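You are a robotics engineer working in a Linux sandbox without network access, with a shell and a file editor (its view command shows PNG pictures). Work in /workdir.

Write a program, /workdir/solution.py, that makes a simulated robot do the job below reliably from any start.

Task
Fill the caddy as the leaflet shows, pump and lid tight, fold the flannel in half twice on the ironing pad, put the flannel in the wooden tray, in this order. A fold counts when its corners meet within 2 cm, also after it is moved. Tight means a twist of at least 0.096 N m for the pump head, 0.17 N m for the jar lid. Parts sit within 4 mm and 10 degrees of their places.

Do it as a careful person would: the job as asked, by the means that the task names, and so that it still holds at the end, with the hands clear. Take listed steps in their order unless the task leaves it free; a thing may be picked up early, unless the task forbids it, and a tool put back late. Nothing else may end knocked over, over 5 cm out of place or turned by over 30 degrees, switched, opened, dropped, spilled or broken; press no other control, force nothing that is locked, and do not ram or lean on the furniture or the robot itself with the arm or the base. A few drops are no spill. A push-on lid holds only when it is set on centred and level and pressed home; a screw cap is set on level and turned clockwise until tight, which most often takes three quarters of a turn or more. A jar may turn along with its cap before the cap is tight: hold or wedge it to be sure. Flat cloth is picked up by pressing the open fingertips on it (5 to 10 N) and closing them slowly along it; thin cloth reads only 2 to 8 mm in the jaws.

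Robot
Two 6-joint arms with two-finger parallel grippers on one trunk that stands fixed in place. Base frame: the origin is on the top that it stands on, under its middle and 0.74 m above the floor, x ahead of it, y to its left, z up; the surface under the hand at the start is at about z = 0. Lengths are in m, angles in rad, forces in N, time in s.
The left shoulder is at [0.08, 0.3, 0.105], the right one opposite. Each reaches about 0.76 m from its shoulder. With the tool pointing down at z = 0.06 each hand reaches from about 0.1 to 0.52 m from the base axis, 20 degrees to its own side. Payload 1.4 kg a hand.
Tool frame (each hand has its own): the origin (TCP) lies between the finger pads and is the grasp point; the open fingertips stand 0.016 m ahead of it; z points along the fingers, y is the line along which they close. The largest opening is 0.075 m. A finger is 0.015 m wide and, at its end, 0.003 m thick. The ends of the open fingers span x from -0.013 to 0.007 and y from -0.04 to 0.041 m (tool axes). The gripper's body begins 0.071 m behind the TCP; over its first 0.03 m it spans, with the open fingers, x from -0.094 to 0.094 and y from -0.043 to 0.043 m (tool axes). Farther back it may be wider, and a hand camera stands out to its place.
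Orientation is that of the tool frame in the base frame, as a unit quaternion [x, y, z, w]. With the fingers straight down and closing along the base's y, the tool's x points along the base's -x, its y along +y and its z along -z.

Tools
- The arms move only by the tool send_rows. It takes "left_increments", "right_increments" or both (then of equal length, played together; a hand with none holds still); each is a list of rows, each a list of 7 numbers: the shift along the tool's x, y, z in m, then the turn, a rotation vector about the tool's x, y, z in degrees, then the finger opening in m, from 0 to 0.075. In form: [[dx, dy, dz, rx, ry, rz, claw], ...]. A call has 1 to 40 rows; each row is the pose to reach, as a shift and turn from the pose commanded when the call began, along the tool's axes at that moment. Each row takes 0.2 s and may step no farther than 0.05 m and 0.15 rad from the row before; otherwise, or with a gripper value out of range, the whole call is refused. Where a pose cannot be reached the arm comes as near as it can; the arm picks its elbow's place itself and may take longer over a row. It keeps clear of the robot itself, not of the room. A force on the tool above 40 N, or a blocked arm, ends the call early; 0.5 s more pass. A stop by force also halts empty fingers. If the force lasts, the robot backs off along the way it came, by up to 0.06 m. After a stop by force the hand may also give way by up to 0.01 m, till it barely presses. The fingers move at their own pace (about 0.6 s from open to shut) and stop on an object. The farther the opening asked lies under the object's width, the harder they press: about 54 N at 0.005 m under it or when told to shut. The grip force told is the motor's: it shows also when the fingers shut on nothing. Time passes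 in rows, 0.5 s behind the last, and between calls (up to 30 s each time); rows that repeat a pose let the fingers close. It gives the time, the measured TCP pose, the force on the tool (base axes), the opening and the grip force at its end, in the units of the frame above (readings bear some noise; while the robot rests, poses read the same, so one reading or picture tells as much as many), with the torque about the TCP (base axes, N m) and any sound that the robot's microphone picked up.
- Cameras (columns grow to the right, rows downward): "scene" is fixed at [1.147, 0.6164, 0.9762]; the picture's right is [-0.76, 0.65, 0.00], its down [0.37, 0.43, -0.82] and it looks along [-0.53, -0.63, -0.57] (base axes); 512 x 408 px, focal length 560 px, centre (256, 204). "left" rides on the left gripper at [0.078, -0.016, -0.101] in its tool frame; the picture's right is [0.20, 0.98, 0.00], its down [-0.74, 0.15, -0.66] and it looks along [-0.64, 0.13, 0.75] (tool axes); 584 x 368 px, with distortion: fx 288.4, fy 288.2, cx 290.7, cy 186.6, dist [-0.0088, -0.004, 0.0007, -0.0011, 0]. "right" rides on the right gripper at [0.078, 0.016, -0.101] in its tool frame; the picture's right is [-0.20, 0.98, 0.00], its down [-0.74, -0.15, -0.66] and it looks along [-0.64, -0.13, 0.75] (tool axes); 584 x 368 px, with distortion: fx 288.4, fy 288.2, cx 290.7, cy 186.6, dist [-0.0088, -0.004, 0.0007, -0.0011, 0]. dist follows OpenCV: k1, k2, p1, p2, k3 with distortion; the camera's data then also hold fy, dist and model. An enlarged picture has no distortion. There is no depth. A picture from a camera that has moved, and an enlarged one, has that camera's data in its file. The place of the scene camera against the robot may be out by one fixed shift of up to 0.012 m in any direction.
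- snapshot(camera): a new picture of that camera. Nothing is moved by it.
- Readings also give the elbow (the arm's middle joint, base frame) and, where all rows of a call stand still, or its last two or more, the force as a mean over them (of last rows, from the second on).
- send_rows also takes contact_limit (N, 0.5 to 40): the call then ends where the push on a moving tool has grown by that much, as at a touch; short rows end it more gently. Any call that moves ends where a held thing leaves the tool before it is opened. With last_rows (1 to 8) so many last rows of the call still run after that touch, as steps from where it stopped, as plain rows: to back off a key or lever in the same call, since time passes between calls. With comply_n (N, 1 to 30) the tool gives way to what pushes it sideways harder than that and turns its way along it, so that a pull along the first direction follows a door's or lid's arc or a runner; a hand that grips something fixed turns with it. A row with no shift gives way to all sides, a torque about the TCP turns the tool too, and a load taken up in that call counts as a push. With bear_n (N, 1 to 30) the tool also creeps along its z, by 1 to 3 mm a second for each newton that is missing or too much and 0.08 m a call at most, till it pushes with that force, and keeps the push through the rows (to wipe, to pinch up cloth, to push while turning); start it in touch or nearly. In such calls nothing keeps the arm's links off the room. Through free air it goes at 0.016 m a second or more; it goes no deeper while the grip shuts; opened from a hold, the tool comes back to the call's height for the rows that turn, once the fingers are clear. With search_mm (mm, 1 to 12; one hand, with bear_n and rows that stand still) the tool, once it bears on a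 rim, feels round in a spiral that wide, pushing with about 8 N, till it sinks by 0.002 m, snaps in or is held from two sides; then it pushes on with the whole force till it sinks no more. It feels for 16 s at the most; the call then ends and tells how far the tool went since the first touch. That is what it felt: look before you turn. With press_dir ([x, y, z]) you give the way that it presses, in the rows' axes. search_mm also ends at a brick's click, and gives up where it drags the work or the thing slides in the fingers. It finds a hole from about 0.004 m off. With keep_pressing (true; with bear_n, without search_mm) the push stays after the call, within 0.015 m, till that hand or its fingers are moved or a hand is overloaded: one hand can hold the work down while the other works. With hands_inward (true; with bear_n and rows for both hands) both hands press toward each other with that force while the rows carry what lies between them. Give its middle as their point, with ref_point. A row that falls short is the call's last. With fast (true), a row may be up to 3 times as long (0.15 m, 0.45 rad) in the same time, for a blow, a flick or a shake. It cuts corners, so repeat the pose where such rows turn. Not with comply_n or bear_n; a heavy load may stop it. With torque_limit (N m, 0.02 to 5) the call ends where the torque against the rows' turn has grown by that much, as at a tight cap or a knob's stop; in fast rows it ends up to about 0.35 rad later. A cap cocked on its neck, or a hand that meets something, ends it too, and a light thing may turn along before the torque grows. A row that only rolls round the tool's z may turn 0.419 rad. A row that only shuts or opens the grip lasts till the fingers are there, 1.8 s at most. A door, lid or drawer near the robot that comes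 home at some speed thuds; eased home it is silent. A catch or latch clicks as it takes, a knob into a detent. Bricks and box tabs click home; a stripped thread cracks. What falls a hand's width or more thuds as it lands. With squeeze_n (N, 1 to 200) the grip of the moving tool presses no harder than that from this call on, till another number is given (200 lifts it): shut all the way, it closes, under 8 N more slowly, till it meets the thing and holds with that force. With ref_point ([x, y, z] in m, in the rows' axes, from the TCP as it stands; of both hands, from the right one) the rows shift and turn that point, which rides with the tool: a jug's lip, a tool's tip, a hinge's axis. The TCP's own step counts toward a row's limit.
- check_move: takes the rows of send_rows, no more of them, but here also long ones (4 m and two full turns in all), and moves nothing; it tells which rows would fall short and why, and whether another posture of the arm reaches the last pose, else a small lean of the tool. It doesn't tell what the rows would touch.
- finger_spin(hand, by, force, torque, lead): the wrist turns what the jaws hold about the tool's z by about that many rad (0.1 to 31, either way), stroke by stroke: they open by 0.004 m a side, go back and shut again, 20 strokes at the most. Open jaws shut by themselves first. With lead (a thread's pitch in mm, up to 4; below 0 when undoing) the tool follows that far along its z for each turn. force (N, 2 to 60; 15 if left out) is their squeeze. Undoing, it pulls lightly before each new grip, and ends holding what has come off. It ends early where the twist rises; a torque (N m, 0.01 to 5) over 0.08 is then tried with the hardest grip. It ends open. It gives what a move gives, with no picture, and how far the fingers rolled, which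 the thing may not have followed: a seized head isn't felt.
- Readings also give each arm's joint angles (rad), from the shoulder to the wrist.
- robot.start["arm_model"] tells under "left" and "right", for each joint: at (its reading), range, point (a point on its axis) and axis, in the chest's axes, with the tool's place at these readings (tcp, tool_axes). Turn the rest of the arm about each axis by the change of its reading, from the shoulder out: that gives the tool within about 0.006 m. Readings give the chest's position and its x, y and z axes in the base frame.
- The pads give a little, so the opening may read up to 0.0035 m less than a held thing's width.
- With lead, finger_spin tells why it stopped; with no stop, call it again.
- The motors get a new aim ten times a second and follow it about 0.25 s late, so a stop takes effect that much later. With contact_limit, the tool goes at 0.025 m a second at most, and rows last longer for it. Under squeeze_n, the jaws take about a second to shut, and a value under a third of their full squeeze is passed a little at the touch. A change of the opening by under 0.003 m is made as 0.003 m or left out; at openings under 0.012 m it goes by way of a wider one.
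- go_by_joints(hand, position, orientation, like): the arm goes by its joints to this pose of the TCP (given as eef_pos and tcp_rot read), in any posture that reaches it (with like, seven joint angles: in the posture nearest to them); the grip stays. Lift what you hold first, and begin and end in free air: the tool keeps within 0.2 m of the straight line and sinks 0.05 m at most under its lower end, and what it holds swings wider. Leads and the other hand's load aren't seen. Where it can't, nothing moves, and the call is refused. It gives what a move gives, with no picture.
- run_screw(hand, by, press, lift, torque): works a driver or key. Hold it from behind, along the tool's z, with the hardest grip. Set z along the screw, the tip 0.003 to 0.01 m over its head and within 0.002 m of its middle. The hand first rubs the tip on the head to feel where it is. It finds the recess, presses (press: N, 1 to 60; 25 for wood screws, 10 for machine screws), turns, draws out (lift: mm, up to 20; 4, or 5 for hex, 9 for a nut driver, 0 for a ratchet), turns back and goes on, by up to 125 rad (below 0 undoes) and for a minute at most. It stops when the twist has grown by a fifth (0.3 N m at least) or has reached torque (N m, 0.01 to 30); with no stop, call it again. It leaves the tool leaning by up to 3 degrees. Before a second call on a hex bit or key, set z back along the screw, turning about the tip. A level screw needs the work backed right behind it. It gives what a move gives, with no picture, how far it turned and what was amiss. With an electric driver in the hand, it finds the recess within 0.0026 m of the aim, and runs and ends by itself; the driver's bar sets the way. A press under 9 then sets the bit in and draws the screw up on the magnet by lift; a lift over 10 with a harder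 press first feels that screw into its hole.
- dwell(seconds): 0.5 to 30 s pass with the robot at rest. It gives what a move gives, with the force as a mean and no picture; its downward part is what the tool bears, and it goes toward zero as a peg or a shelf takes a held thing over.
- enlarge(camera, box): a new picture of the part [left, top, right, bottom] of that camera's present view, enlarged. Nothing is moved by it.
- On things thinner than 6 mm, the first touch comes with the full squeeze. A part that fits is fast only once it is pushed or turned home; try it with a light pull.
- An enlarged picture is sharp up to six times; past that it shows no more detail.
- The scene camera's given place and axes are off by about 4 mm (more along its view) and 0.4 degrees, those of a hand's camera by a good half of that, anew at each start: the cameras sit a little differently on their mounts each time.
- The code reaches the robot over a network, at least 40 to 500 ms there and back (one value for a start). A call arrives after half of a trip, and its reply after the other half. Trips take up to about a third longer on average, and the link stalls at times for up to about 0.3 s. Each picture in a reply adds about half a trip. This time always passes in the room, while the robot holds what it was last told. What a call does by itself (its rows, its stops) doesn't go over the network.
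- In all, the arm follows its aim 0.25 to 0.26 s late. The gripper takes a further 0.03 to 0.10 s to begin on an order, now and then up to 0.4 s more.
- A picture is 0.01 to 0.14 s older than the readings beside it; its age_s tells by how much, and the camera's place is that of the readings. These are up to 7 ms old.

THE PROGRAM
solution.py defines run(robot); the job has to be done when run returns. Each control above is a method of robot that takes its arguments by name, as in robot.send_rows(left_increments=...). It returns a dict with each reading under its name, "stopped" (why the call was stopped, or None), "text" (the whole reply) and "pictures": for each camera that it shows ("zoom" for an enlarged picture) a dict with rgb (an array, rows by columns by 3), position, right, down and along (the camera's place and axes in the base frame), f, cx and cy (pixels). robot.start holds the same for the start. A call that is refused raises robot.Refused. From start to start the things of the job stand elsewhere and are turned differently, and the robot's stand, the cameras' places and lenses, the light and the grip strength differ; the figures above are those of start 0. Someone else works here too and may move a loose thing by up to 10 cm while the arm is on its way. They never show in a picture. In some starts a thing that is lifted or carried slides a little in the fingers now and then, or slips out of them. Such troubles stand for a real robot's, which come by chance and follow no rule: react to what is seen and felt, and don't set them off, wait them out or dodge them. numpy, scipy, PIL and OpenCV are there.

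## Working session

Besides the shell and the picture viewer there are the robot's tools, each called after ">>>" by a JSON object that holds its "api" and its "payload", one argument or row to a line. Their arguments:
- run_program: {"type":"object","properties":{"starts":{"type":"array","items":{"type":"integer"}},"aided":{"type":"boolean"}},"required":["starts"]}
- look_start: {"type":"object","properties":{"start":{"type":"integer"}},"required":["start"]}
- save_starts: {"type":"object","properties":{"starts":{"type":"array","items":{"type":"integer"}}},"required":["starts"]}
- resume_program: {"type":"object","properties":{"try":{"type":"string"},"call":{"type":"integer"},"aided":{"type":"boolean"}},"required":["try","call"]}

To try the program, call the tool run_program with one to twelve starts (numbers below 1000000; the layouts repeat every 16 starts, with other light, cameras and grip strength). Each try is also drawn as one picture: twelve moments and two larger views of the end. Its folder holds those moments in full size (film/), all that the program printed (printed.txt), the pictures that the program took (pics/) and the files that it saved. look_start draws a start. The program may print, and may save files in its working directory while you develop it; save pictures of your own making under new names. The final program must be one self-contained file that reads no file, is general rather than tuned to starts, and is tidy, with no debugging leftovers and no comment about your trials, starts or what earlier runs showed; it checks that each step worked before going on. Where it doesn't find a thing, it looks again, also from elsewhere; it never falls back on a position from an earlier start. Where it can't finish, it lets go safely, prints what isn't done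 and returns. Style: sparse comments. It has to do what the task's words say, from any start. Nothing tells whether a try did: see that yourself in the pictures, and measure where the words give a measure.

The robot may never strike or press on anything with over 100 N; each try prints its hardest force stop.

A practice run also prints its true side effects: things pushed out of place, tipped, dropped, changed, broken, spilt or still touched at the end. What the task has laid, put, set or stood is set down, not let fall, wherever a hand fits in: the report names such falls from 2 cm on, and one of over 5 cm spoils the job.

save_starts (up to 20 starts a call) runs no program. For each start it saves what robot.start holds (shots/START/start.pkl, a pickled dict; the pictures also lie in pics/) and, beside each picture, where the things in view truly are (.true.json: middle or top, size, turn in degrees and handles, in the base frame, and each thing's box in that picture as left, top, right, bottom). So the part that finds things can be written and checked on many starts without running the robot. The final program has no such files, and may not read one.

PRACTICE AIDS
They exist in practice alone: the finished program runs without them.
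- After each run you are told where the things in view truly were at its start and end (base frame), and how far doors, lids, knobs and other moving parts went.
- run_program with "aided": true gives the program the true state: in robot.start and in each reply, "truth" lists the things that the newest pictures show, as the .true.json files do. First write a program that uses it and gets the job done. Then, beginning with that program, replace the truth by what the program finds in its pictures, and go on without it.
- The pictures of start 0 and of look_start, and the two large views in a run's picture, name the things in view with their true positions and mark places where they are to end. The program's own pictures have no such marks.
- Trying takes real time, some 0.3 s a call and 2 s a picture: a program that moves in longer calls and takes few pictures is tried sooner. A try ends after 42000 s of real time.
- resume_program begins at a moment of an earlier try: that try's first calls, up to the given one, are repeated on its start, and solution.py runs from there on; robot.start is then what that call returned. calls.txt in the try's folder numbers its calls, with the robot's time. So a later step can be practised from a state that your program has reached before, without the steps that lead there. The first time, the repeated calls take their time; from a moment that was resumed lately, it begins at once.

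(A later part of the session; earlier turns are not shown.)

>>> {"api": "run_program", "payload": {
  "starts": [2,6,7,9,12,15,21,24],
  "aided": true
}}

```text
start 2: the program ran to its end; ended at 1082 s after 560 calls; force stops 0; side effects: wr dish is still touched; picture: runs/034_start2/film.png
truly, at the start (base frame, m): dispenser bottle middle [0.325, -0.729, 0.049], turned 102.0 degrees; hand cream jar middle [0.349, -0.558, 0.021], turned 85.0 degrees; tealight holder middle [0.42, -0.645, 0.017], turned 90.0 degrees; red tealight middle [0.42, -0.585, 0.008], turned 90.0 degrees; amber glass shade middle [0.433, -0.519, 0.028], turned 72.0 degrees; soap dish middle [0.504, -0.678, 0.008], turned 171.0 degrees; slatted soap rest middle [0.344, -0.487, 0.008], turned 85.0 degrees; honey soap middle [0.51, -0.549, 0.011], turned -178.0 degrees; pump head middle [0.345, -0.637, 0.051], turned 105.0 degrees; jar lid middle [0.416, -0.758, 0.007], turned 69.0 degrees; flannel middle [0.319, -0.263, 0.025], its own corners [[0.473, -0.4, 0.026], [0.458, -0.119, 0.027], [0.174, -0.13, 0.025], [0.19, -0.411, 0.025]], 100% lying open; ironing pad top [0.321, -0.264, 0.022], turned 91.0 degrees; wooden tray top [0.23, 0.053, 0.005], turned 79.0 degrees; bamboo caddy middle [0.23, -0.615, 0.009], turned 90.0 degrees; pump block middle [0.339, -0.638, 0.027], turned 105.0 degrees; caddy leaflet middle [-0.012, -0.643, 0.133], turned 91.0 degrees
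truly, at the end (base frame, m): dispenser bottle middle [0.231, -0.71, 0.055], turned 111.0 degrees; hand cream jar middle [0.23, -0.644, 0.027], turned 128.0 degrees; tealight holder middle [0.23, -0.579, 0.023], turned 59.0 degrees; red tealight middle [0.42, -0.585, 0.008], turned 90.0 degrees; amber glass shade middle [0.433, -0.519, 0.028], turned 72.0 degrees; soap dish middle [0.231, -0.508, 0.027], turned -91.0 degrees; slatted soap rest middle [0.344, -0.487, 0.008], turned 85.0 degrees; honey soap middle [0.51, -0.549, 0.011], turned -178.0 degrees; pump head middle [0.237, -0.709, 0.088], turned 104.0 degrees; jar lid middle [0.23, -0.644, 0.045], turned -176.0 degrees; flannel middle [0.319, -0.263, 0.025], its own corners [[0.473, -0.4, 0.026], [0.458, -0.119, 0.027], [0.174, -0.13, 0.025], [0.19, -0.411, 0.025]], 100% lying open; ironing pad top [0.321, -0.264, 0.022], turned 91.0 degrees; wooden tray top [0.23, 0.053, 0.005], turned 79.0 degrees; bamboo caddy middle [0.231, -0.609, 0.009], turned 89.0 degrees; pump block middle [0.339, -0.637, 0.027], turned 105.0 degrees; ironing pad middle [0.321, -0.264, 0.011], turned 91.0 degrees
                                                                           ~^^^^^^^^^^^^^
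  File "solution.py", line 1614, in install
    self.set_down(name, take, origin)
    ~~~~~~~~~~~~~^^^^^^^^^^^^^^^^^^^^
  File "solution.py", line 1565, in set_down
    target = self.facing(name, lambda: spot, leave)
  File "solution.py", line 1558, in facing
    spin = yaw_of(inv(place()) @ grip.tool @ self.world.value[name])
                  ~~~~~~~~~~~~~^~~~~~~~~~~
ValueError: matmul: Input operand 1 does not have enough dimensions (has 0, gufunc core with signature (n?,k),(k,m?)->(n?,m?) requires 1)

start 6: the program ran to its end; ended at 792 s after 487 calls; force stops 0; side effects: none; picture: runs/034_start6/film.png
truly, at the start (base frame, m): dispenser bottle middle [0.325, -0.703, 0.049], turned 98.0 degrees; hand cream jar middle [0.335, -0.545, 0.021], turned 90.0 degrees; tealight holder middle [0.416, -0.648, 0.017], turned 94.0 degrees; red tealight middle [0.46, -0.57, 0.008], turned 87.0 degrees; amber glass shade middle [0.431, -0.503, 0.028], turned 94.0 degrees; soap dish middle [0.505, -0.705, 0.008], turned -176.0 degrees; slatted soap rest middle [0.351, -0.48, 0.008], turned 89.0 degrees; honey soap middle [0.505, -0.487, 0.011], turned -163.0 degrees; pump head middle [0.327, -0.621, 0.051], turned 89.0 degrees; jar lid middle [0.415, -0.758, 0.007], turned 102.0 degrees; flannel middle [0.305, -0.259, 0.025], its own corners [[0.457, -0.4, 0.026], [0.447, -0.119, 0.027], [0.163, -0.124, 0.025], [0.173, -0.405, 0.025]], 100% lying open; ironing pad top [0.307, -0.261, 0.022], turned 90.0 degrees; wooden tray top [0.304, 0.09, 0.005], turned 118.0 degrees; bamboo caddy middle [0.23, -0.615, 0.009], turned 90.0 degrees; pump block middle [0.321, -0.621, 0.027], turned 89.0 degrees; caddy leaflet middle [0.065, -0.688, 0.133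], turned 89.0 degrees
truly, at the end (base frame, m): dispenser bottle middle [0.234, -0.722, 0.055], turned 96.0 degrees; hand cream jar middle [0.235, -0.655, 0.027], turned -27.0 degrees; tealight holder middle [0.417, -0.647, 0.025], turned 68.0 degrees; red tealight middle [0.46, -0.57, 0.008], turned 87.0 degrees; amber glass shade middle [0.431, -0.503, 0.028], turned 94.0 degrees; soap dish middle [0.505, -0.705, 0.008], turned -176.0 degrees; slatted soap rest middle [0.351, -0.48, 0.008], turned 89.0 degrees; honey soap middle [0.505, -0.487, 0.011], turned -163.0 degrees; pump head middle [0.24, -0.722, 0.088], turned 91.0 degrees; jar lid middle [0.235, -0.655, 0.045], turned -138.0 degrees; flannel middle [0.305, -0.259, 0.025], its own corners [[0.457, -0.4, 0.026], [0.447, -0.119, 0.027], [0.163, -0.124, 0.025], [0.173, -0.405, 0.025]], 100% lying open; ironing pad top [0.307, -0.261, 0.022], turned 90.0 degrees; wooden tray top [0.304, 0.09, 0.005], turned 118.0 degrees; pump block middle [0.321, -0.62, 0.027], turned 89.0 degrees; bamboo caddy middle [0.234, -0.621, 0.009], turned 90.0 degrees; wooden tray middle [0.304, 0.09, 0.015], turned 118.0 degrees
 run
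    try: globals().get('experiment',_run)(Spy(robot))
         ~~~~~~~~~~~~~~~~~~~~~~~~~~~~~~~~^^^^^^^^^^^^
  File "solution.py", line 2095, in experiment
    for n in PARTS: C.install(n)
                    ~~~~~~~~~^^^
  File "solution.py", line 2001, in g
    t0=time.process_time();log('>',n,*[x for x in a if isinstance(x,(str,float,int))]);r=f(self,*a,**k)
                                                                                         ~^^^^^^^^^^^^^
  File "solution.py", line 1616, in install
    raise Trouble(reason)
<run_path>.Trouble: the holder does not stay in its place

start 7: the program ran to its end; ended at 358 s after 188 calls; force stops 0; side effects: wr pump is still touched; picture: runs/034_start7/film.png
truly, at the start (base frame, m): dispenser bottle middle [0.333, -0.716, 0.049], turned 86.0 degrees; hand cream jar middle [0.352, -0.552, 0.021], turned 91.0 degrees; tealight holder middle [0.409, -0.647, 0.017], turned 85.0 degrees; red tealight middle [0.414, -0.581, 0.008], turned 95.0 degrees; amber glass shade middle [0.431, -0.51, 0.028], turned 100.0 degrees; soap dish middle [0.496, -0.726, 0.008], turned 179.0 degrees; slatted soap rest middle [0.351, -0.488, 0.008], turned 92.0 degrees; honey soap middle [0.514, -0.53, 0.011], turned 173.0 degrees; pump head middle [0.327, -0.627, 0.051], turned 90.0 degrees; jar lid middle [0.41, -0.717, 0.007], turned 90.0 degrees; flannel middle [0.294, -0.261, 0.025], its own corners [[0.449, -0.398, 0.026], [0.432, -0.117, 0.027], [0.149, -0.129, 0.025], [0.165, -0.41, 0.025]], 100% lying open; ironing pad top [0.295, -0.262, 0.022], turned 91.0 degrees; wooden tray top [0.348, 0.072, 0.005], turned 123.0 degrees; bamboo caddy middle [0.23, -0.615, 0.009], turned 90.0 degrees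; pump block middle [0.321, -0.627, 0.027], turned 90.0 degrees; caddy leaflet middle [0.011, -0.652, 0.133], turned 90.0 degrees
truly, at the end (base frame, m): dispenser bottle middle [0.33, -0.656, 0.061], turned 71.0 degrees; hand cream jar middle [0.352, -0.552, 0.021], turned 91.0 degrees; tealight holder middle [0.409, -0.647, 0.017], turned 85.0 degrees; red tealight middle [0.414, -0.581, 0.008], turned 95.0 degrees; amber glass shade middle [0.431, -0.51, 0.028], turned 100.0 degrees; soap dish middle [0.496, -0.726, 0.008], turned 179.0 degrees; slatted soap rest middle [0.351, -0.488, 0.008], turned 92.0 degrees; honey soap middle [0.514, -0.53, 0.011], turned 173.0 degrees; pump head middle [0.353, -0.648, 0.098], turned 63.0 degrees; jar lid middle [0.41, -0.717, 0.007], turned 90.0 degrees; flannel middle [0.294, -0.26, 0.025], its own corners [[0.449, -0.397, 0.026], [0.432, -0.117, 0.027], [0.149, -0.128, 0.025], [0.165, -0.409, 0.025]], 100% lying open; ironing pad top [0.295, -0.261, 0.022], turned 91.0 degrees; wooden tray top [0.348, 0.072, 0.005], turned 123.0 degrees; pump block middle [0.366, -0.601, 0.027], turned 109.0 degrees; bamboo caddy middle [0.278, -0.573, 0.009], turned 109.0 degrees; wooden tray middle [0.348, 0.072, 0.015], turned 123.0 degrees
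^^^^^^^^^^^^^^^^^^^^^^^^^^^^^^^^^^^^^^^
  File "solution.py", line 973, in send
    self.moved(rows, self.robot.send_rows(**{self.name + '_increments': rows}, **options), loaded)
                     ~~~~~~~~~~~~~~~~~~~~^^^^^^^^^^^^^^^^^^^^^^^^^^^^^^^^^^^^^^^^^^^^^^^^
  File "solution.py", line 1958, in g
    r=f(**k);STATE['calls']+=1;s.note(r)
           ~~~~~~~~~~~~^^
Refused: row 1 steps farther than a row can; nothing moved

start 9: the program ran to its end; ended at 1601 s after 1051 calls; force stops 0; side effects: none; picture: runs/034_start9/film.png
truly, at the start (base frame, m): dispenser bottle middle [0.281, -0.802, 0.049], turned 83.0 degrees; hand cream jar middle [0.271, -0.609, 0.021], turned 88.0 degrees; tealight holder middle [0.365, -0.698, 0.017], turned 89.0 degrees; red tealight middle [0.369, -0.622, 0.008], turned 78.0 degrees; amber glass shade middle [0.383, -0.537, 0.028], turned 81.0 degrees; soap dish middle [0.45, -0.766, 0.008], turned 173.0 degrees; slatted soap rest middle [0.281, -0.537, 0.008], turned 84.0 degrees; honey soap middle [0.441, -0.649, 0.011], turned 157.0 degrees; pump head middle [0.292, -0.682, 0.051], turned 92.0 degrees; jar lid middle [0.369, -0.805, 0.007], turned 70.0 degrees; flannel middle [0.312, -0.304, 0.025], its own corners [[0.474, -0.432, 0.026], [0.442, -0.153, 0.027], [0.159, -0.181, 0.025], [0.191, -0.46, 0.025]], 100% lying open; ironing pad top [0.313, -0.305, 0.022], turned 94.0 degrees; wooden tray top [0.19, 0.039, 0.005], turned 94.0 degrees; bamboo caddy middle [0.18, -0.665, 0.009], turned 90.0 degrees; caddy leaflet middle [-0.083, -0.624, 0.133], turned 91.0 degrees; pump block middle [0.285, -0.682, 0.027], turned 92.0 degrees
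truly, at the end (base frame, m): dispenser bottle middle [0.187, -0.776, 0.055], turned 60.0 degrees; hand cream jar middle [0.191, -0.71, 0.027], turned -59.0 degrees; tealight holder middle [0.193, -0.645, 0.023], turned 37.0 degrees; red tealight middle [0.192, -0.646, 0.04], turned 77.0 degrees; amber glass shade middle [0.193, -0.645, 0.06], turned 117.0 degrees; soap dish middle [0.195, -0.575, 0.014], turned -91.0 degrees; slatted soap rest middle [0.194, -0.576, 0.025], turned 89.0 degrees; honey soap middle [0.195, -0.576, 0.044], turned 89.0 degrees; pump head middle [0.193, -0.776, 0.088], turned 90.0 degrees; jar lid middle [0.191, -0.71, 0.045], turned -175.0 degrees; flannel middle [0.312, -0.304, 0.025], its own corners [[0.474, -0.432, 0.026], [0.442, -0.153, 0.027], [0.159, -0.181, 0.025], [0.191, -0.46, 0.025]], 100% lying open; ironing pad top [0.313, -0.305, 0.022], turned 94.0 degrees; wooden tray top [0.19, 0.039, 0.005], turned 94.0 degrees; bamboo caddy middle [0.191, -0.675, 0.009], turned 88.0 degrees; pump block middle [0.285, -0.681, 0.027], turned 92.0 degrees; caddy leaflet middle [-0.083, -0.624, 0.133], turned 91.0 degrees

start 12: the program ran to its end; ended at 1220 s after 810 calls; force stops 0; side effects: none; picture: runs/034_start12/film.png
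truly, at the start (base frame, m): dispenser bottle middle [0.296, -0.75, 0.049], turned 95.0 degrees; hand cream jar middle [0.277, -0.589, 0.021], turned 87.0 degrees; tealight holder middle [0.37, -0.695, 0.017], turned 90.0 degrees; red tealight middle [0.465, -0.555, 0.008], turned 90.0 degrees; amber glass shade middle [0.394, -0.552, 0.028], turned 97.0 degrees; soap dish middle [0.447, -0.75, 0.008], turned -168.0 degrees; slatted soap rest middle [0.285, -0.522, 0.008], turned 90.0 degrees; honey soap middle [0.45, -0.641, 0.011], turned 178.0 degrees; pump head middle [0.285, -0.668, 0.051], turned 82.0 degrees; jar lid middle [0.341, -0.822, 0.007], turned 100.0 degrees; flannel middle [0.309, -0.305, 0.025], its own corners [[0.464, -0.442, 0.026], [0.446, -0.161, 0.027], [0.163, -0.174, 0.025], [0.181, -0.455, 0.025]], 100% lying open; ironing pad top [0.31, -0.306, 0.022], turned 91.0 degrees; wooden tray top [0.226, 0.045, 0.005], turned 119.0 degrees; caddy leaflet middle [-0.034, -0.693, 0.133], turned 90.0 degrees; bamboo caddy middle [0.18, -0.665, 0.009], turned 90.0 degrees; pump block middle [0.279, -0.667, 0.027], turned 82.0 degrees
truly, at the end (base frame, m): dispenser bottle middle [0.187, -0.774, 0.055], turned 156.0 degrees; hand cream jar middle [0.189, -0.708, 0.027], turned 165.0 degrees; tealight holder middle [0.189, -0.642, 0.023], turned 44.0 degrees; red tealight middle [0.189, -0.642, 0.04], turned 71.0 degrees; amber glass shade middle [0.188, -0.642, 0.06], turned 89.0 degrees; soap dish middle [0.191, -0.569, 0.014], turned -91.0 degrees; slatted soap rest middle [0.191, -0.569, 0.025], turned 89.0 degrees; honey soap middle [0.193, -0.571, 0.044], turned 89.0 degrees; pump head middle [0.193, -0.772, 0.088], turned 108.0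 degrees; jar lid middle [0.189, -0.708, 0.045], turned 10.0 degrees; flannel middle [0.309, -0.305, 0.025], its own corners [[0.464, -0.442, 0.026], [0.446, -0.161, 0.027], [0.163, -0.174, 0.025], [0.181, -0.455, 0.025]], 100% lying open; ironing pad top [0.31, -0.306, 0.022], turned 91.0 degrees; wooden tray top [0.226, 0.045, 0.005], turned 119.0 degrees; bamboo caddy middle [0.189, -0.671, 0.009], turned 89.0 degrees; pump block middle [0.279, -0.663, 0.027], turned 81.0 degrees; caddy leaflet middle [-0.034, -0.693, 0.133], turned 90.0 degrees

start 15: the program ran to its end; ended at 1411 s after 868 calls; force stops 0; side effects: none; picture: runs/034_start15/film.png
truly, at the start (base frame, m): dispenser bottle middle [0.281, -0.749, 0.049], turned 91.0 degrees; hand cream jar middle [0.273, -0.589, 0.021], turned 89.0 degrees; tealight holder middle [0.364, -0.697, 0.017], turned 86.0 degrees; red tealight middle [0.387, -0.636, 0.008], turned 89.0 degrees; amber glass shade middle [0.378, -0.568, 0.028], turned 98.0 degrees; soap dish middle [0.459, -0.74, 0.008], turned 177.0 degrees; slatted soap rest middle [0.284, -0.525, 0.008], turned 90.0 degrees; honey soap middle [0.449, -0.634, 0.011], turned -171.0 degrees; pump head middle [0.29, -0.666, 0.051], turned 91.0 degrees; jar lid middle [0.372, -0.81, 0.007], turned 58.0 degrees; flannel middle [0.299, -0.311, 0.025], its own corners [[0.455, -0.446, 0.026], [0.435, -0.166, 0.027], [0.152, -0.18, 0.025], [0.171, -0.461, 0.025]], 100% lying open; ironing pad top [0.3, -0.312, 0.022], turned 92.0 degrees; wooden tray top [0.211, 0.019, 0.005], turned 111.0 degrees; caddy leaflet middle [0.008, -0.746, 0.133], turned 91.0 degrees; bamboo caddy middle [0.18, -0.665, 0.009], turned 90.0 degrees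; pump block middle [0.283, -0.666, 0.027], turned 91.0 degrees
truly, at the end (base frame, m): dispenser bottle middle [0.181, -0.766, 0.055], turned 115.0 degrees; hand cream jar middle [0.181, -0.7, 0.027], turned 2.0 degrees; tealight holder middle [0.179, -0.636, 0.023], turned 62.0 degrees; red tealight middle [0.179, -0.636, 0.04], turned 36.0 degrees; amber glass shade middle [0.18, -0.637, 0.06], turned 135.0 degrees; soap dish middle [0.179, -0.563, 0.014], turned -89.0 degrees; slatted soap rest middle [0.178, -0.563, 0.025], turned 91.0 degrees; honey soap middle [0.178, -0.563, 0.044], turned -89.0 degrees; pump head middle [0.187, -0.766, 0.088], turned 91.0 degrees; jar lid middle [0.181, -0.7, 0.045], turned 118.0 degrees; flannel middle [0.299, -0.311, 0.025], its own corners [[0.455, -0.446, 0.026], [0.435, -0.166, 0.027], [0.152, -0.18, 0.025], [0.171, -0.461, 0.025]], 100% lying open; ironing pad top [0.3, -0.312, 0.022], turned 92.0 degrees; wooden tray top [0.211, 0.019, 0.005], turned 111.0 degrees; bamboo caddy middle [0.179, -0.665, 0.009], turned 91.0 degrees; pump block middle [0.283, -0.663, 0.027], turned 91.0 degrees; caddy leaflet middle [0.007, -0.747, 0.133], turned 92.0 degrees

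start 21: the program ran to its end; ended at 2815 s after 1866 calls; force stops 0; side effects: none; picture: runs/034_start21/film.png
truly, at the start (base frame, m): dispenser bottle middle [0.344, -0.704, 0.049], turned 110.0 degrees; hand cream jar middle [0.33, -0.542, 0.021], turned 86.0 degrees; tealight holder middle [0.422, -0.648, 0.017], turned 89.0 degrees; red tealight middle [0.437, -0.567, 0.008], turned 52.0 degrees; amber glass shade middle [0.429, -0.47, 0.028], turned 73.0 degrees; soap dish middle [0.502, -0.695, 0.008], turned -170.0 degrees; slatted soap rest middle [0.338, -0.457, 0.008], turned 84.0 degrees; honey soap middle [0.513, -0.497, 0.011], turned 167.0 degrees; pump head middle [0.348, -0.619, 0.051], turned 93.0 degrees; jar lid middle [0.423, -0.746, 0.007], turned 97.0 degrees; flannel middle [0.309, -0.246, 0.025], its own corners [[0.465, -0.381, 0.026], [0.446, -0.101, 0.027], [0.162, -0.115, 0.025], [0.181, -0.396, 0.025]], 100% lying open; ironing pad top [0.31, -0.247, 0.022], turned 91.0 degrees; wooden tray top [0.295, 0.084, 0.005], turned 77.0 degrees; bamboo caddy middle [0.23, -0.615, 0.009], turned 90.0 degrees; pump block middle [0.342, -0.619, 0.027], turned 93.0 degrees; caddy leaflet middle [0.002, -0.656, 0.133], turned 100.0 degrees
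truly, at the end (base frame, m): dispenser bottle middle [0.237, -0.718, 0.055], turned 135.0 degrees; hand cream jar middle [0.235, -0.652, 0.027], turned 8.0 degrees; tealight holder middle [0.236, -0.587, 0.023], turned 116.0 degrees; red tealight middle [0.236, -0.587, 0.04], turned -24.0 degrees; amber glass shade middle [0.237, -0.587, 0.06], turned 36.0 degrees; soap dish middle [0.24, -0.515, 0.014], turned -91.0 degrees; slatted soap rest middle [0.24, -0.515, 0.025], turned 90.0 degrees; honey soap middle [0.242, -0.516, 0.044], turned 90.0 degrees; pump head middle [0.242, -0.716, 0.088], turned 114.0 degrees; jar lid middle [0.235, -0.652, 0.045], turned -155.0 degrees; flannel middle [0.309, -0.246, 0.025], its own corners [[0.465, -0.381, 0.026], [0.446, -0.101, 0.027], [0.162, -0.115, 0.025], [0.181, -0.396, 0.025]], 100% lying open; ironing pad top [0.31, -0.247, 0.022], turned 91.0 degrees; wooden tray top [0.295, 0.084, 0.005], turned 77.0 degrees; bamboo caddy middle [0.237, -0.617, 0.009], turned 89.0 degrees; pump block middle [0.341, -0.617, 0.027], turned 93.0 degrees; caddy leaflet middle [0.002, -0.656, 0.133], turned 100.0 degrees

start 24: the program ran to its end; ended at 26 s after 24 calls; force stops 0; side effects: none; picture: runs/034_start24/film.png
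truly, at the start (base frame, m): dispenser bottle middle [0.334, -0.735, 0.049], turned 72.0 degrees; hand cream jar middle [0.324, -0.549, 0.021], turned 89.0 degrees; tealight holder middle [0.42, -0.645, 0.017], turned 90.0 degrees; red tealight middle [0.389, -0.557, 0.008], turned 92.0 degrees; amber glass shade middle [0.503, -0.478, 0.028], turned 102.0 degrees; soap dish middle [0.5, -0.672, 0.008], turned -174.0 degrees; slatted soap rest middle [0.368, -0.467, 0.008], turned 83.0 degrees; honey soap middle [0.499, -0.572, 0.011], turned 177.0 degrees; pump head middle [0.338, -0.639, 0.051], turned 97.0 degrees; jar lid middle [0.447, -0.761, 0.007], turned 76.0 degrees; flannel middle [0.331, -0.259, 0.025], its own corners [[0.482, -0.399, 0.026], [0.472, -0.118, 0.027], [0.188, -0.123, 0.025], [0.198, -0.405, 0.025]], 100% lying open; ironing pad top [0.332, -0.26, 0.022], turned 90.0 degrees; wooden tray top [0.367, 0.056, 0.005], turned 73.0 degrees; bamboo caddy middle [0.23, -0.615, 0.009], turned 90.0 degrees; caddy leaflet middle [0.011, -0.67, 0.133], turned 95.0 degrees; pump block middle [0.332, -0.639, 0.027], turned 97.0 degrees
truly, at the end (base frame, m): dispenser bottle middle [0.334, -0.735, 0.049], turned 72.0 degrees; hand cream jar middle [0.324, -0.549, 0.021], turned 89.0 degrees; tealight holder middle [0.42, -0.645, 0.017], turned 90.0 degrees; red tealight middle [0.389, -0.557, 0.008], turned 92.0 degrees; amber glass shade middle [0.503, -0.478, 0.028], turned 102.0 degrees; soap dish middle [0.5, -0.672, 0.008], turned -174.0 degrees; slatted soap rest middle [0.368, -0.467, 0.008], turned 83.0 degrees; honey soap middle [0.499, -0.572, 0.011], turned 177.0 degrees; pump head middle [0.338, -0.639, 0.051], turned 97.0 degrees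; jar lid middle [0.447, -0.761, 0.007], turned 76.0 degrees; flannel middle [0.331, -0.259, 0.025], its own corners [[0.482, -0.399, 0.026], [0.472, -0.118, 0.027], [0.188, -0.123, 0.025], [0.198, -0.405, 0.025]], 100% lying open; ironing pad top [0.332, -0.26, 0.022], turned 90.0 degrees; wooden tray top [0.367, 0.056, 0.005], turned 73.0 degrees; ironing pad middle [0.332, -0.26, 0.011], turned 90.0 degrees; wooden tray middle [0.367, 0.056, 0.015], turned 73.0 degrees; pump block middle [0.332, -0.639, 0.027], turned 97.0 degrees
 run
    try: globals().get('experiment',_run)(Spy(robot))
         ~~~~~~~~~~~~~~~~~~~~~~~~~~~~~~~~^^^^^^^^^^^^
  File "solution.py", line 2095, in experiment
    for n in PARTS: C.install(n)
                    ~~~~~~~~~^^^
  File "solution.py", line 2001, in g
    t0=time.process_time();log('>',n,*[x for x in a if isinstance(x,(str,float,int))]);r=f(self,*a,**k)
                                                                                         ~^^^^^^^^^^^^^
  File "solution.py", line 1616, in install
    raise Trouble(reason)
<run_path>.Trouble: there is no room to handle the bottle
```

```bash
cd /workdir; for s in 2 6 7 24; do echo "== $s"; grep -E "@ (V|LOW|!!|END|DONE)|MOVED \[" runs/034_start$s/log.txt | cut -c1-120 | sed 's/look#\([0-9]*\) cpu [0-9.]* \(MOVED \[[^]]*\]\).*/look#\1 \2/' | uniq -f2 | head -32; done
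```

```text
== 2
[6 11] @ V 2
[30 47] @ LOW bott o0 s0 ok [-1,1,0] t0 14s [230,-615]90
[40 63] look#11 MOVED ['soap']
[44 70] look#12 MOVED ['soap']
[50 80] look#14 MOVED ['soap']
[57 93] look#16 MOVED ['soap']
[61 101] look#17 MOVED ['soap']
[67 111] look#19 MOVED ['soap']
[103 172] @ LOW pump o0 s4 FAIL [3,2,7] t0 31s [230,-615]90
[123 202] @ LOW pump o1 s2 ok [-1,0,0] t0 28s [230,-613]90
[284 543] look#56 MOVED ['shade']
[289 555] look#57 MOVED ['shade']
[296 570] @ LOW jar o0 s0 ok [0,-1,0] t0 39s [230,-614]90
[300 576] look#59 MOVED ['shade']
[325 622] @ LOW lid o0 s0 ok [0,0,0] t0 18s [230,-614]90
[433 852] @ LOW hold o0 s0 ok [-2,2,0] t0 38s [230,-614]90
[461 903] @ LOW dish o0 s0 ok [0,0,1] t0 19s [230,-614]90
[495 963] @ LOW dish o0 s4 FAIL [3,-1,7] t1 32s [231,-611]89
[499 966] look#98 MOVED ['block']
[509 992] @ LOW dish o0 s4 FAIL [3,-1,6] t1 28s [231,-610]89
[523 1018] @ LOW dish o1 s4 FAIL [4,0,7] t0 24s [230,-608]89
[540 1048] @ LOW dish o3 s4 FAIL [-3,-3,8] t2 28s [231,-609]89
[557 1079] @ LOW dish o2 s4 FAIL [1,-1,8] t1 29s [231,-609]89
[558 1080] @ !! the dish does not go into its place
[560 1080] look#108 MOVED ['block']
[560 1080] @ END bot[2,1,104] pum[8,2,131] jar[0,1,48] lid[0,1,52] hol[-2,0,39] dis[-2,-1,36] res[111,22,16] tea[189,-3,
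== 6
[6 11] @ V 6
[34 52] @ LOW bott o0 s2 ok [0,1,0] t1 19s [229,-613]90
[71 96] @ LOW pump o0 s0 ok [0,1,1] t1 16s [229,-613]90
[92 138] look#20 MOVED ['caddy']
[257 414] @ LOW jar o0 s0 ok [0,0,0] t1 20s [233,-621]91
[286 457] @ LOW lid o0 s0 ok [-1,0,0] t0 13s [233,-621]91
[485 789] @ !! the holder does not stay in its place
[487 789] @ END bot[0,1,104] pum[6,1,131] jar[1,2,48] lid[1,2,52] hol[183,-56,58] dis[271,-186,16] res[117,39,16] tea[22
== 7
[6 11] @ V 7
[38 56] @ LOW bott o2 s2 FAIL [0,3,10] t4 27s [230,-613]90
[60 90] @ LOW bott o1 s1 ok [1,0,0] t0 30s [229,-613]90
[101 152] @ LOW pump o2 s4 FAIL [3,-3,8] t0 34s [229,-613]90
[119 180] @ LOW pump o1 s4 FAIL [4,-3,7] t1 26s [229,-613]90
[141 217] @ LOW pump o2 s4 FAIL [4,-3,7] t1 36s [229,-613]90
[155 240] @ LOW pump o2 s4 FAIL [3,-3,7] t1 21s [229,-613]90
[167 257] @ LOW pump o3 s4 FAIL [4,-2,7] t0 16s [229,-613]90
[168 259] @ !! the pump does not go into its place
[171 261] look#32 MOVED ['block']
[174 282] look#33 MOVED ['caddy', 'block']
[187 358] @ END bot[22,7,120] pum[46,7,146] jar[77,32,42] lid[78,-143,14] hol[100,-143,33] dis[156,-317,16] res[97,-45,1
== 24
[6 12] @ V 8
[6 12] @ !! there is no room to handle the bottle
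[24 12] @ END bot[104,-18,98] pum[108,78,94] jar[94,102,42] lid[217,-110,14] hol[190,-60,33] dis[270,-159,16] res[138,46
```

```bash
cd /workdir; for s in 9 12 15 21; do echo "== $s"; grep -E "@ (V|LOW|!!|END|DONE)|MOVED \[" runs/034_start$s/log.txt | cut -c1-220 | sed 's/look#\([0-9]*\) cpu [0-9.]* \(MOVED \[[^]]*\]\).*/look#\1 \2/; s/^\[\([0-9]*\) [0-9]*\] @/\1/; s/ LOW//' | tr '\n' ';' ; echo; done
```

```text
== 9
6 V 9;34 bott o2 s1 ok [-2,1,1] t0 16s [180,-663]90;[44 58] look#12 MOVED ['soap'];73 pump o2 s4 FAIL [6,-2,8] t1 21s [180,-663]90;86 pump o1 s4 FAIL [8,-1,8] t1 20s [180,-663]90;100 pump o3 s4 FAIL [4,-1,7] t0 22s [180,-663]90;117 pump o2 s0 ok [-1,0,1] t1 17s [180,-663]90;[292 469] look#53 MOVED ['holder'];320 jar o2 s1 ok [-1,0,1] t1 16s [179,-662]90;[327 519] look#61 MOVED ['holder'];350 lid o2 s0 ok [-1,0,0] t1 12s [180,-662]90;[521 835] look#93 MOVED ['caddy'];587 hold o2 s1 ok [-2,-1,0] t1 27s [182,-672]90;617 dish o2 s0 FAIL [1,0,3] t1 24s [182,-672]89;635 dish o1 s4 ok [-1,-5,1] t1 33s [189,-674]89;[642 1029] look#119 MOVED ['caddy'];672 rest o2 s4 FAIL [2,-4,5] t1 23s [189,-676]89;692 rest o1 s4 ok [2,-2,0] t0 24s [192,-676]88;[696 1098] look#130 MOVED ['soap'];[699 1104] look#131 MOVED ['soap'];728 teal o2 s4 FAIL [4,0,4] t1 26s [192,-675]88;740 teal o1 s4 FAIL [5,1,4] t1 16s [192,-675]88;759 teal o1 s4 FAIL [5,1,4] t0 27s [192,-675]88;[773 1214] look#145 MOVED ['soap'];781 teal o0 s4 FAIL [4,-1,5] t0 40s [192,-675]88;803 teal o2 s4 FAIL [3,-1,4] t1 36s [192,-675]88;804 !! the tealight does not go into its place;[807 1277] look#149 MOVED ['soap'];825 teal o0 s0 ok [0,0,2] t1 16s [192,-675]88;[851 1328] look#160 MOVED ['soap'];860 teal o2 s4 FAIL [4,-1,4] t1 31s [191,-675]88;880 teal o1 s4 FAIL [3,0,6] t1 30s [191,-675]88;893 teal o1 s4 FAIL [3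,0,6] t1 17s [191,-675]88;916 teal o1 s3 FAIL [2,-1,3] t1 34s [191,-675]88;933 teal o2 s4 FAIL [3,-1,5] t0 25s [191,-675]88;934 !! the tealight does not go into its place;[940 1471] look#175 MOVED ['soap'];952 teal o0 s0 ok [0,0,2] t0 18s [191,-675]88;981 teal o2 s2 ok [1,-1,2] t1 16s [191,-675]88;1010 soap o0 s0 ok [-1,-1,1] t0 13s [191,-675]88;1045 shad o2 s1 ok [1,1,1] t0 15s [191,-675]88;1051 END bot[0,1,104] pum[6,1,131] jar[1,1,48] lid[1,1,52] hol[1,0,39] dis[1,-2,22] res[0,-3,33] tea[0,-1,48] soa[1,-3,54] sha[1,0,87] nozzle 2 [191,-675]88;1051 DONE;
== 12
6 V 12;38 bott o0 s1 ok [1,0,1] t0 22s [180,-665]90;76 pump o0 s4 FAIL [3,-1,5] t0 27s [180,-665]90;98 pump o0 s4 FAIL [4,-1,6] t0 35s [180,-665]90;116 pump o1 s0 ok [0,0,1] t0 20s [180,-665]90;[189 297] look#35 MOVED ['block'];[306 483] look#56 MOVED ['shade'];313 jar o0 s3 ok [1,-1,-3] t4 21s [186,-667]89;[317 502] look#58 MOVED ['shade'];351 lid o0 s4 FAIL [3,-4,10] t2 42s [186,-667]89;373 lid o1 s4 FAIL [3,0,7] t1 36s [186,-667]89;394 lid o2 s0 ok [3,3,-2] t1 28s [187,-665]89;[489 808] look#85 MOVED ['caddy'];570 hold o0 s0 ok [-1,0,-1] t0 11s [189,-671]89;605 dish o0 s0 ok [1,0,-1] t0 21s [189,-671]89;635 rest o0 s0 ok [-1,0,1] t0 12s [189,-671]89;[639 995] look#117 MOVED ['soap'];[642 1002] look#118 MOVED ['soap'];672 teal o0 s4 FAIL [2,-1,5] t0 24s [189,-671]89;690 teal o0 s4 FAIL [2,-1,5] t1 24s [189,-671]89;708 teal o1 s4 FAIL [2,-1,5] t1 24s [189,-671]89;722 teal o2 s4 FAIL [2,-2,5] t1 19s [189,-671]89;739 teal o2 s0 ok [0,-2,0] t1 22s [189,-671]89;772 soap o0 s0 ok [0,-1,1] t0 16s [189,-671]89;804 shad o0 s0 ok [0,-1,1] t0 10s [189,-671]89;810 END bot[0,-1,104] pum[6,1,131] jar[1,-1,48] lid[1,-1,52] hol[-1,-1,39] dis[0,0,22] res[0,0,33] tea[-1,-1,48] soa[2,-2,54] sha[-2,-1,87] nozzle 19 [189,-671]89;810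 DONE;
== 15
6 V 15;33 bott o2 s1 ok [0,1,0] t1 16s [180,-665]90;72 pump o2 s1 ok [-1,0,-1] t1 24s [180,-664]90;[107 168] look#23 MOVED ['block'];277 jar o2 s1 ok [1,2,1] t0 25s [180,-667]90;308 lid o2 s0 ok [0,0,-1] t1 19s [180,-667]90;417 hold o2 s0 ok [-1,1,-1] t1 29s [180,-667]90;455 dish o0 s0 FAIL [0,-3,3] t1 34s [180,-667]90;476 dish o0 s0 ok [0,-1,0] t1 31s [180,-667]90;511 dish o2 s4 FAIL [4,1,4] t0 36s [180,-665]90;528 dish o0 s0 ok [0,0,0] t1 20s [180,-665]90;[554 921] look#107 MOVED ['tealight'];[558 929] look#108 MOVED ['tealight'];[564 940] look#109 MOVED ['tealight'];564 rest o2 s2 ok [3,-1,1] t0 32s [180,-665]90;[568 946] look#110 MOVED ['tealight'];594 teal o2 s4 FAIL [1,-1,4] t1 23s [180,-665]90;615 teal o0 s4 FAIL [2,-1,4] t1 34s [180,-665]90;633 teal o1 s4 FAIL [3,-1,4] t1 26s [180,-665]91;653 teal o1 s4 FAIL [2,-1,5] t1 35s [180,-665]91;666 teal o2 s4 FAIL [2,0,6] t1 19s [179,-665]91;667 !! the tealight does not go into its place;687 teal o0 s0 ok [0,-1,1] t1 23s [179,-665]91;721 teal o2 s4 FAIL [1,0,6] t1 29s [179,-665]91;740 teal o0 s4 FAIL [1,0,6] t1 29s [179,-665]91;757 teal o2 s4 FAIL [2,0,5] t1 27s [179,-665]91;776 teal o2 s3 ok [2,-1,2] t1 27s [179,-665]91;805 soap o0 s0 ok [0,-1,2] t0 14s [179,-665]91;845 shad o2 s4 FAIL [2,0,7] t1 30s [179,-665]91;862 shad o1 s4 ok [1,-3,1] t1 24s [179,-665]91;868 END bot[0,1,104] pum[6,1,131] jar[1,1,48] lid[1,1,52] hol[1,-1,39] dis[2,0,22] res[1,0,33] tea[1,-1,48] soa[1,0,54] sha[1,-2,87] nozzle 0 [179,-665]91;868 DONE;
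== 21
6 V 5;40 bott o2 s1 ok [-1,1,0] t0 31s [230,-615]90;79 pump o2 s4 FAIL [1,-1,7] t1 28s [230,-615]90;101 pump o0 s4 ok [2,-1,0] t1 31s [230,-615]90;256 jar o2 s1 FAIL [-2,-4,5] t6 17s [230,-615]90;275 jar o1 s0 ok [0,0,0] t1 25s [230,-615]90;310 lid o2 s0 ok [0,1,-1] t0 21s [230,-615]90;[492 811] look#86 MOVED ['holder'];[495 820] look#87 MOVED ['holder'];528 hold o2 s4 ok [0,-1,-1] t0 29s [233,-623]90;561 dish o2 s4 FAIL [4,1,5] t1 25s [234,-618]90;575 dish o0 s4 FAIL [5,1,5] t0 21s [234,-617]90;588 dish o1 s4 FAIL [5,2,5] t1 19s [234,-617]90;607 dish o2 s4 FAIL [3,1,4] t1 32s [235,-619]90;620 dish o2 s4 FAIL [4,2,4] t1 21s [236,-618]89;621 !! the dish does not go into its place;641 dish o0 s0 ok [-1,2,0] t0 32s [236,-618]89;673 dish o2 s4 FAIL [2,1,5] t1 29s [236,-617]89;688 dish o1 s0 ok [0,1,1] t1 16s [236,-617]89;[709 1138] look#131 MOVED ['tealight'];[713 1146] look#132 MOVED ['tealight'];718 rest o2 s4 FAIL [3,-3,4] t1 24s [238,-618]88;[722 1163] look#133 MOVED ['tealight'];[726 1170] look#134 MOVED ['tealight'];731 rest o1 s4 FAIL [1,-4,7] t1 23s [237,-618]89;[735 1187] look#135 MOVED ['tealight'];743 rest o1 s4 FAIL [3,-2,4] t1 18s [238,-618]89;[747 1206] look#137 MOVED ['tealight'];756 rest o1 s4 FAIL [2,-2,4] t1 20s [237,-618]89;[760 1228] look#139 MOVED ['tealight'];773 rest o2 s4 FAIL [2,-3,4] t1 30s [238,-618]89;774 !! the rest does not go into its place;[777 1260] look#142 MOVED ['tealight'];791 rest o0 s0 ok [0,-1,0] t0 10s [238,-618]89;[811 1292] look#151 MOVED ['tealight'];[816 1302] look#152 MOVED ['tealight'];[822 1313] look#153 MOVED ['tealight'];822 rest o2 s2 ok [0,-1,2] t1 23s [238,-618]89;[826 1319] look#154 MOVED ['tealight'];851 teal o2 s4 FAIL [3,1,6] t1 20s [238,-618]89;865 teal o1 s4 FAIL [3,0,6] t1 20s [238,-618]89;881 teal o0 s4 FAIL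 [3,0,6] t1 20s [238,-618]89;895 teal o2 s4 FAIL [3,0,6] t1 20s [238,-618]89;911 teal o2 s4 FAIL [3,0,6] t1 20s [238,-618]89;912 !! the tealight does not go into its place;934 teal o0 s0 ok [-1,0,1] t1 28s [238,-618]89;972 teal o2 s4 FAIL [3,1,5] t1 32s [238,-618]89;992 teal o1 s4 FAIL [3,2,5] t1 29s [237,-618]89;1014 teal o2 s4 FAIL [3,1,5] t1 34s [237,-617]89;1035 teal o1 s4 FAIL [2,1,5] t1 32s [237,-617]89;1056 teal o1 s4 FAIL [2,-1,7] t1 31s [238,-617]89;1057 !! the tealight does not go into its place;1078 teal o0 s0 ok [-2,-2,1] t1 23s [238,-617]89;1112 teal o2 s4 FAIL [3,0,5] t1 26s [238,-617]89;1125 teal o0 s4 FAIL [3,0,5] t1 17s [238,-617]89;1143 teal o0 s2 FAIL [1,0,3] t1 21s [238,-617]89;1157 teal o1 s4 FAIL [3,2,4] t1 20s [238,-617]89;1173 teal o2 s4 FAIL [3,1,4] t1 20s [237,-617]89;1174 !! the tealight does not go into its place;1191 teal o0 s0 ok [0,-2,2] t1 14s [237,-617]89;1220 teal o2 s4 FAIL [3,0,4] t1 24s [238,-617]89;1237 teal o1 s4 FAIL [3,0,4] t1 23s [238,-617]89;1250 teal o0 s4 FAIL [2,0,4] t1 17s [237,-617]89;1263 teal o2 s4 FAIL [2,0,5] t1 17s [237,-617]89;1280 teal o2 s4 FAIL [3,1,4] t1 23s [238,-617]89;1281 !! the tealight does not go into its place;1299 teal o0 s0 ok [0,-1,2] t1 16s [238,-617]89;1335 teal o2 s4 FAIL [3,1,5] t1 28s [238,-617]89;1354 teal o1 s4 FAIL [2,1,5] t1 27s [238,-617]89;1373 teal o2 s4 FAIL [2,1,5] t1 26s [238,-617]89;1394 teal o1 s4 FAIL [1,2,5] t1 31s [238,-616]89;1411 teal o3 s4 FAIL [1,2,5] t1 22s [238,-616]89;1412 !! the tealight does not go into its place;1433 teal o0 s0 ok [0,-2,1] t0 22s [238,-616]89;1467 teal o2 s4 FAIL [1,-1,6] t1 31s [238,-616]89;1481 teal o0 s4 FAIL [2,-1,7] t1 21s [238,-617]89;1495 teal o1 s4 FAIL [3,0,8] t1 19s [238,-617]89;1508 teal o1 s4 FAIL [2,0,9] t1 17s [238,-617]89;1520 teal o1 s4 FAIL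 [3,-1,8] t1 15s [237,-617]89;1521 !! the tealight does not go into its place;1541 teal o0 s0 ok [0,-2,2] t0 20s [237,-617]89;1577 teal o2 s4 FAIL [1,-1,6] t1 31s [237,-617]89;1590 teal o0 s4 FAIL [2,-2,6] t1 17s [237,-617]89;1604 teal o2 s4 FAIL [2,-1,7] t1 20s [237,-617]89;1622 teal o1 s4 FAIL [1,-1,6] t1 28s [237,-617]89;1635 teal o1 s4 FAIL [2,0,6] t1 17s [237,-617]89;1636 !! the tealight does not go into its place;1656 teal o0 s0 ok [1,-1,0] t1 20s [237,-617]89;1691 teal o2 s4 FAIL [2,0,4] t1 28s [237,-617]89;1704 teal o1 s4 FAIL [2,-1,5] t1 17s [237,-617]89;1722 teal o1 s4 FAIL [-3,1,8] t5 26s [237,-617]89;1739 teal o3 s0 ok [2,1,2] t1 17s [237,-617]89;1771 soap o0 s0 ok [0,0,1] t0 17s [237,-617]89;1805 shad o2 s4 FAIL [4,-1,6] t0 20s [237,-617]89;1822 shad o1 s4 FAIL [1,0,7] t0 24s [237,-617]89;1842 shad o1 s4 FAIL [3,0,8] t0 30s [237,-617]89;1860 shad o1 s0 ok [0,0,1] t1 20s [237,-617]89;1866 END bot[2,1,104] pum[7,3,131] jar[-1,1,48] lid[-1,1,52] hol[-2,0,39] dis[1,0,22] res[1,0,33] tea[-2,0,48] soa[3,-1,54] sha[-1,0,87] nozzle 25 [237,-617]89;1866 DONE;
```

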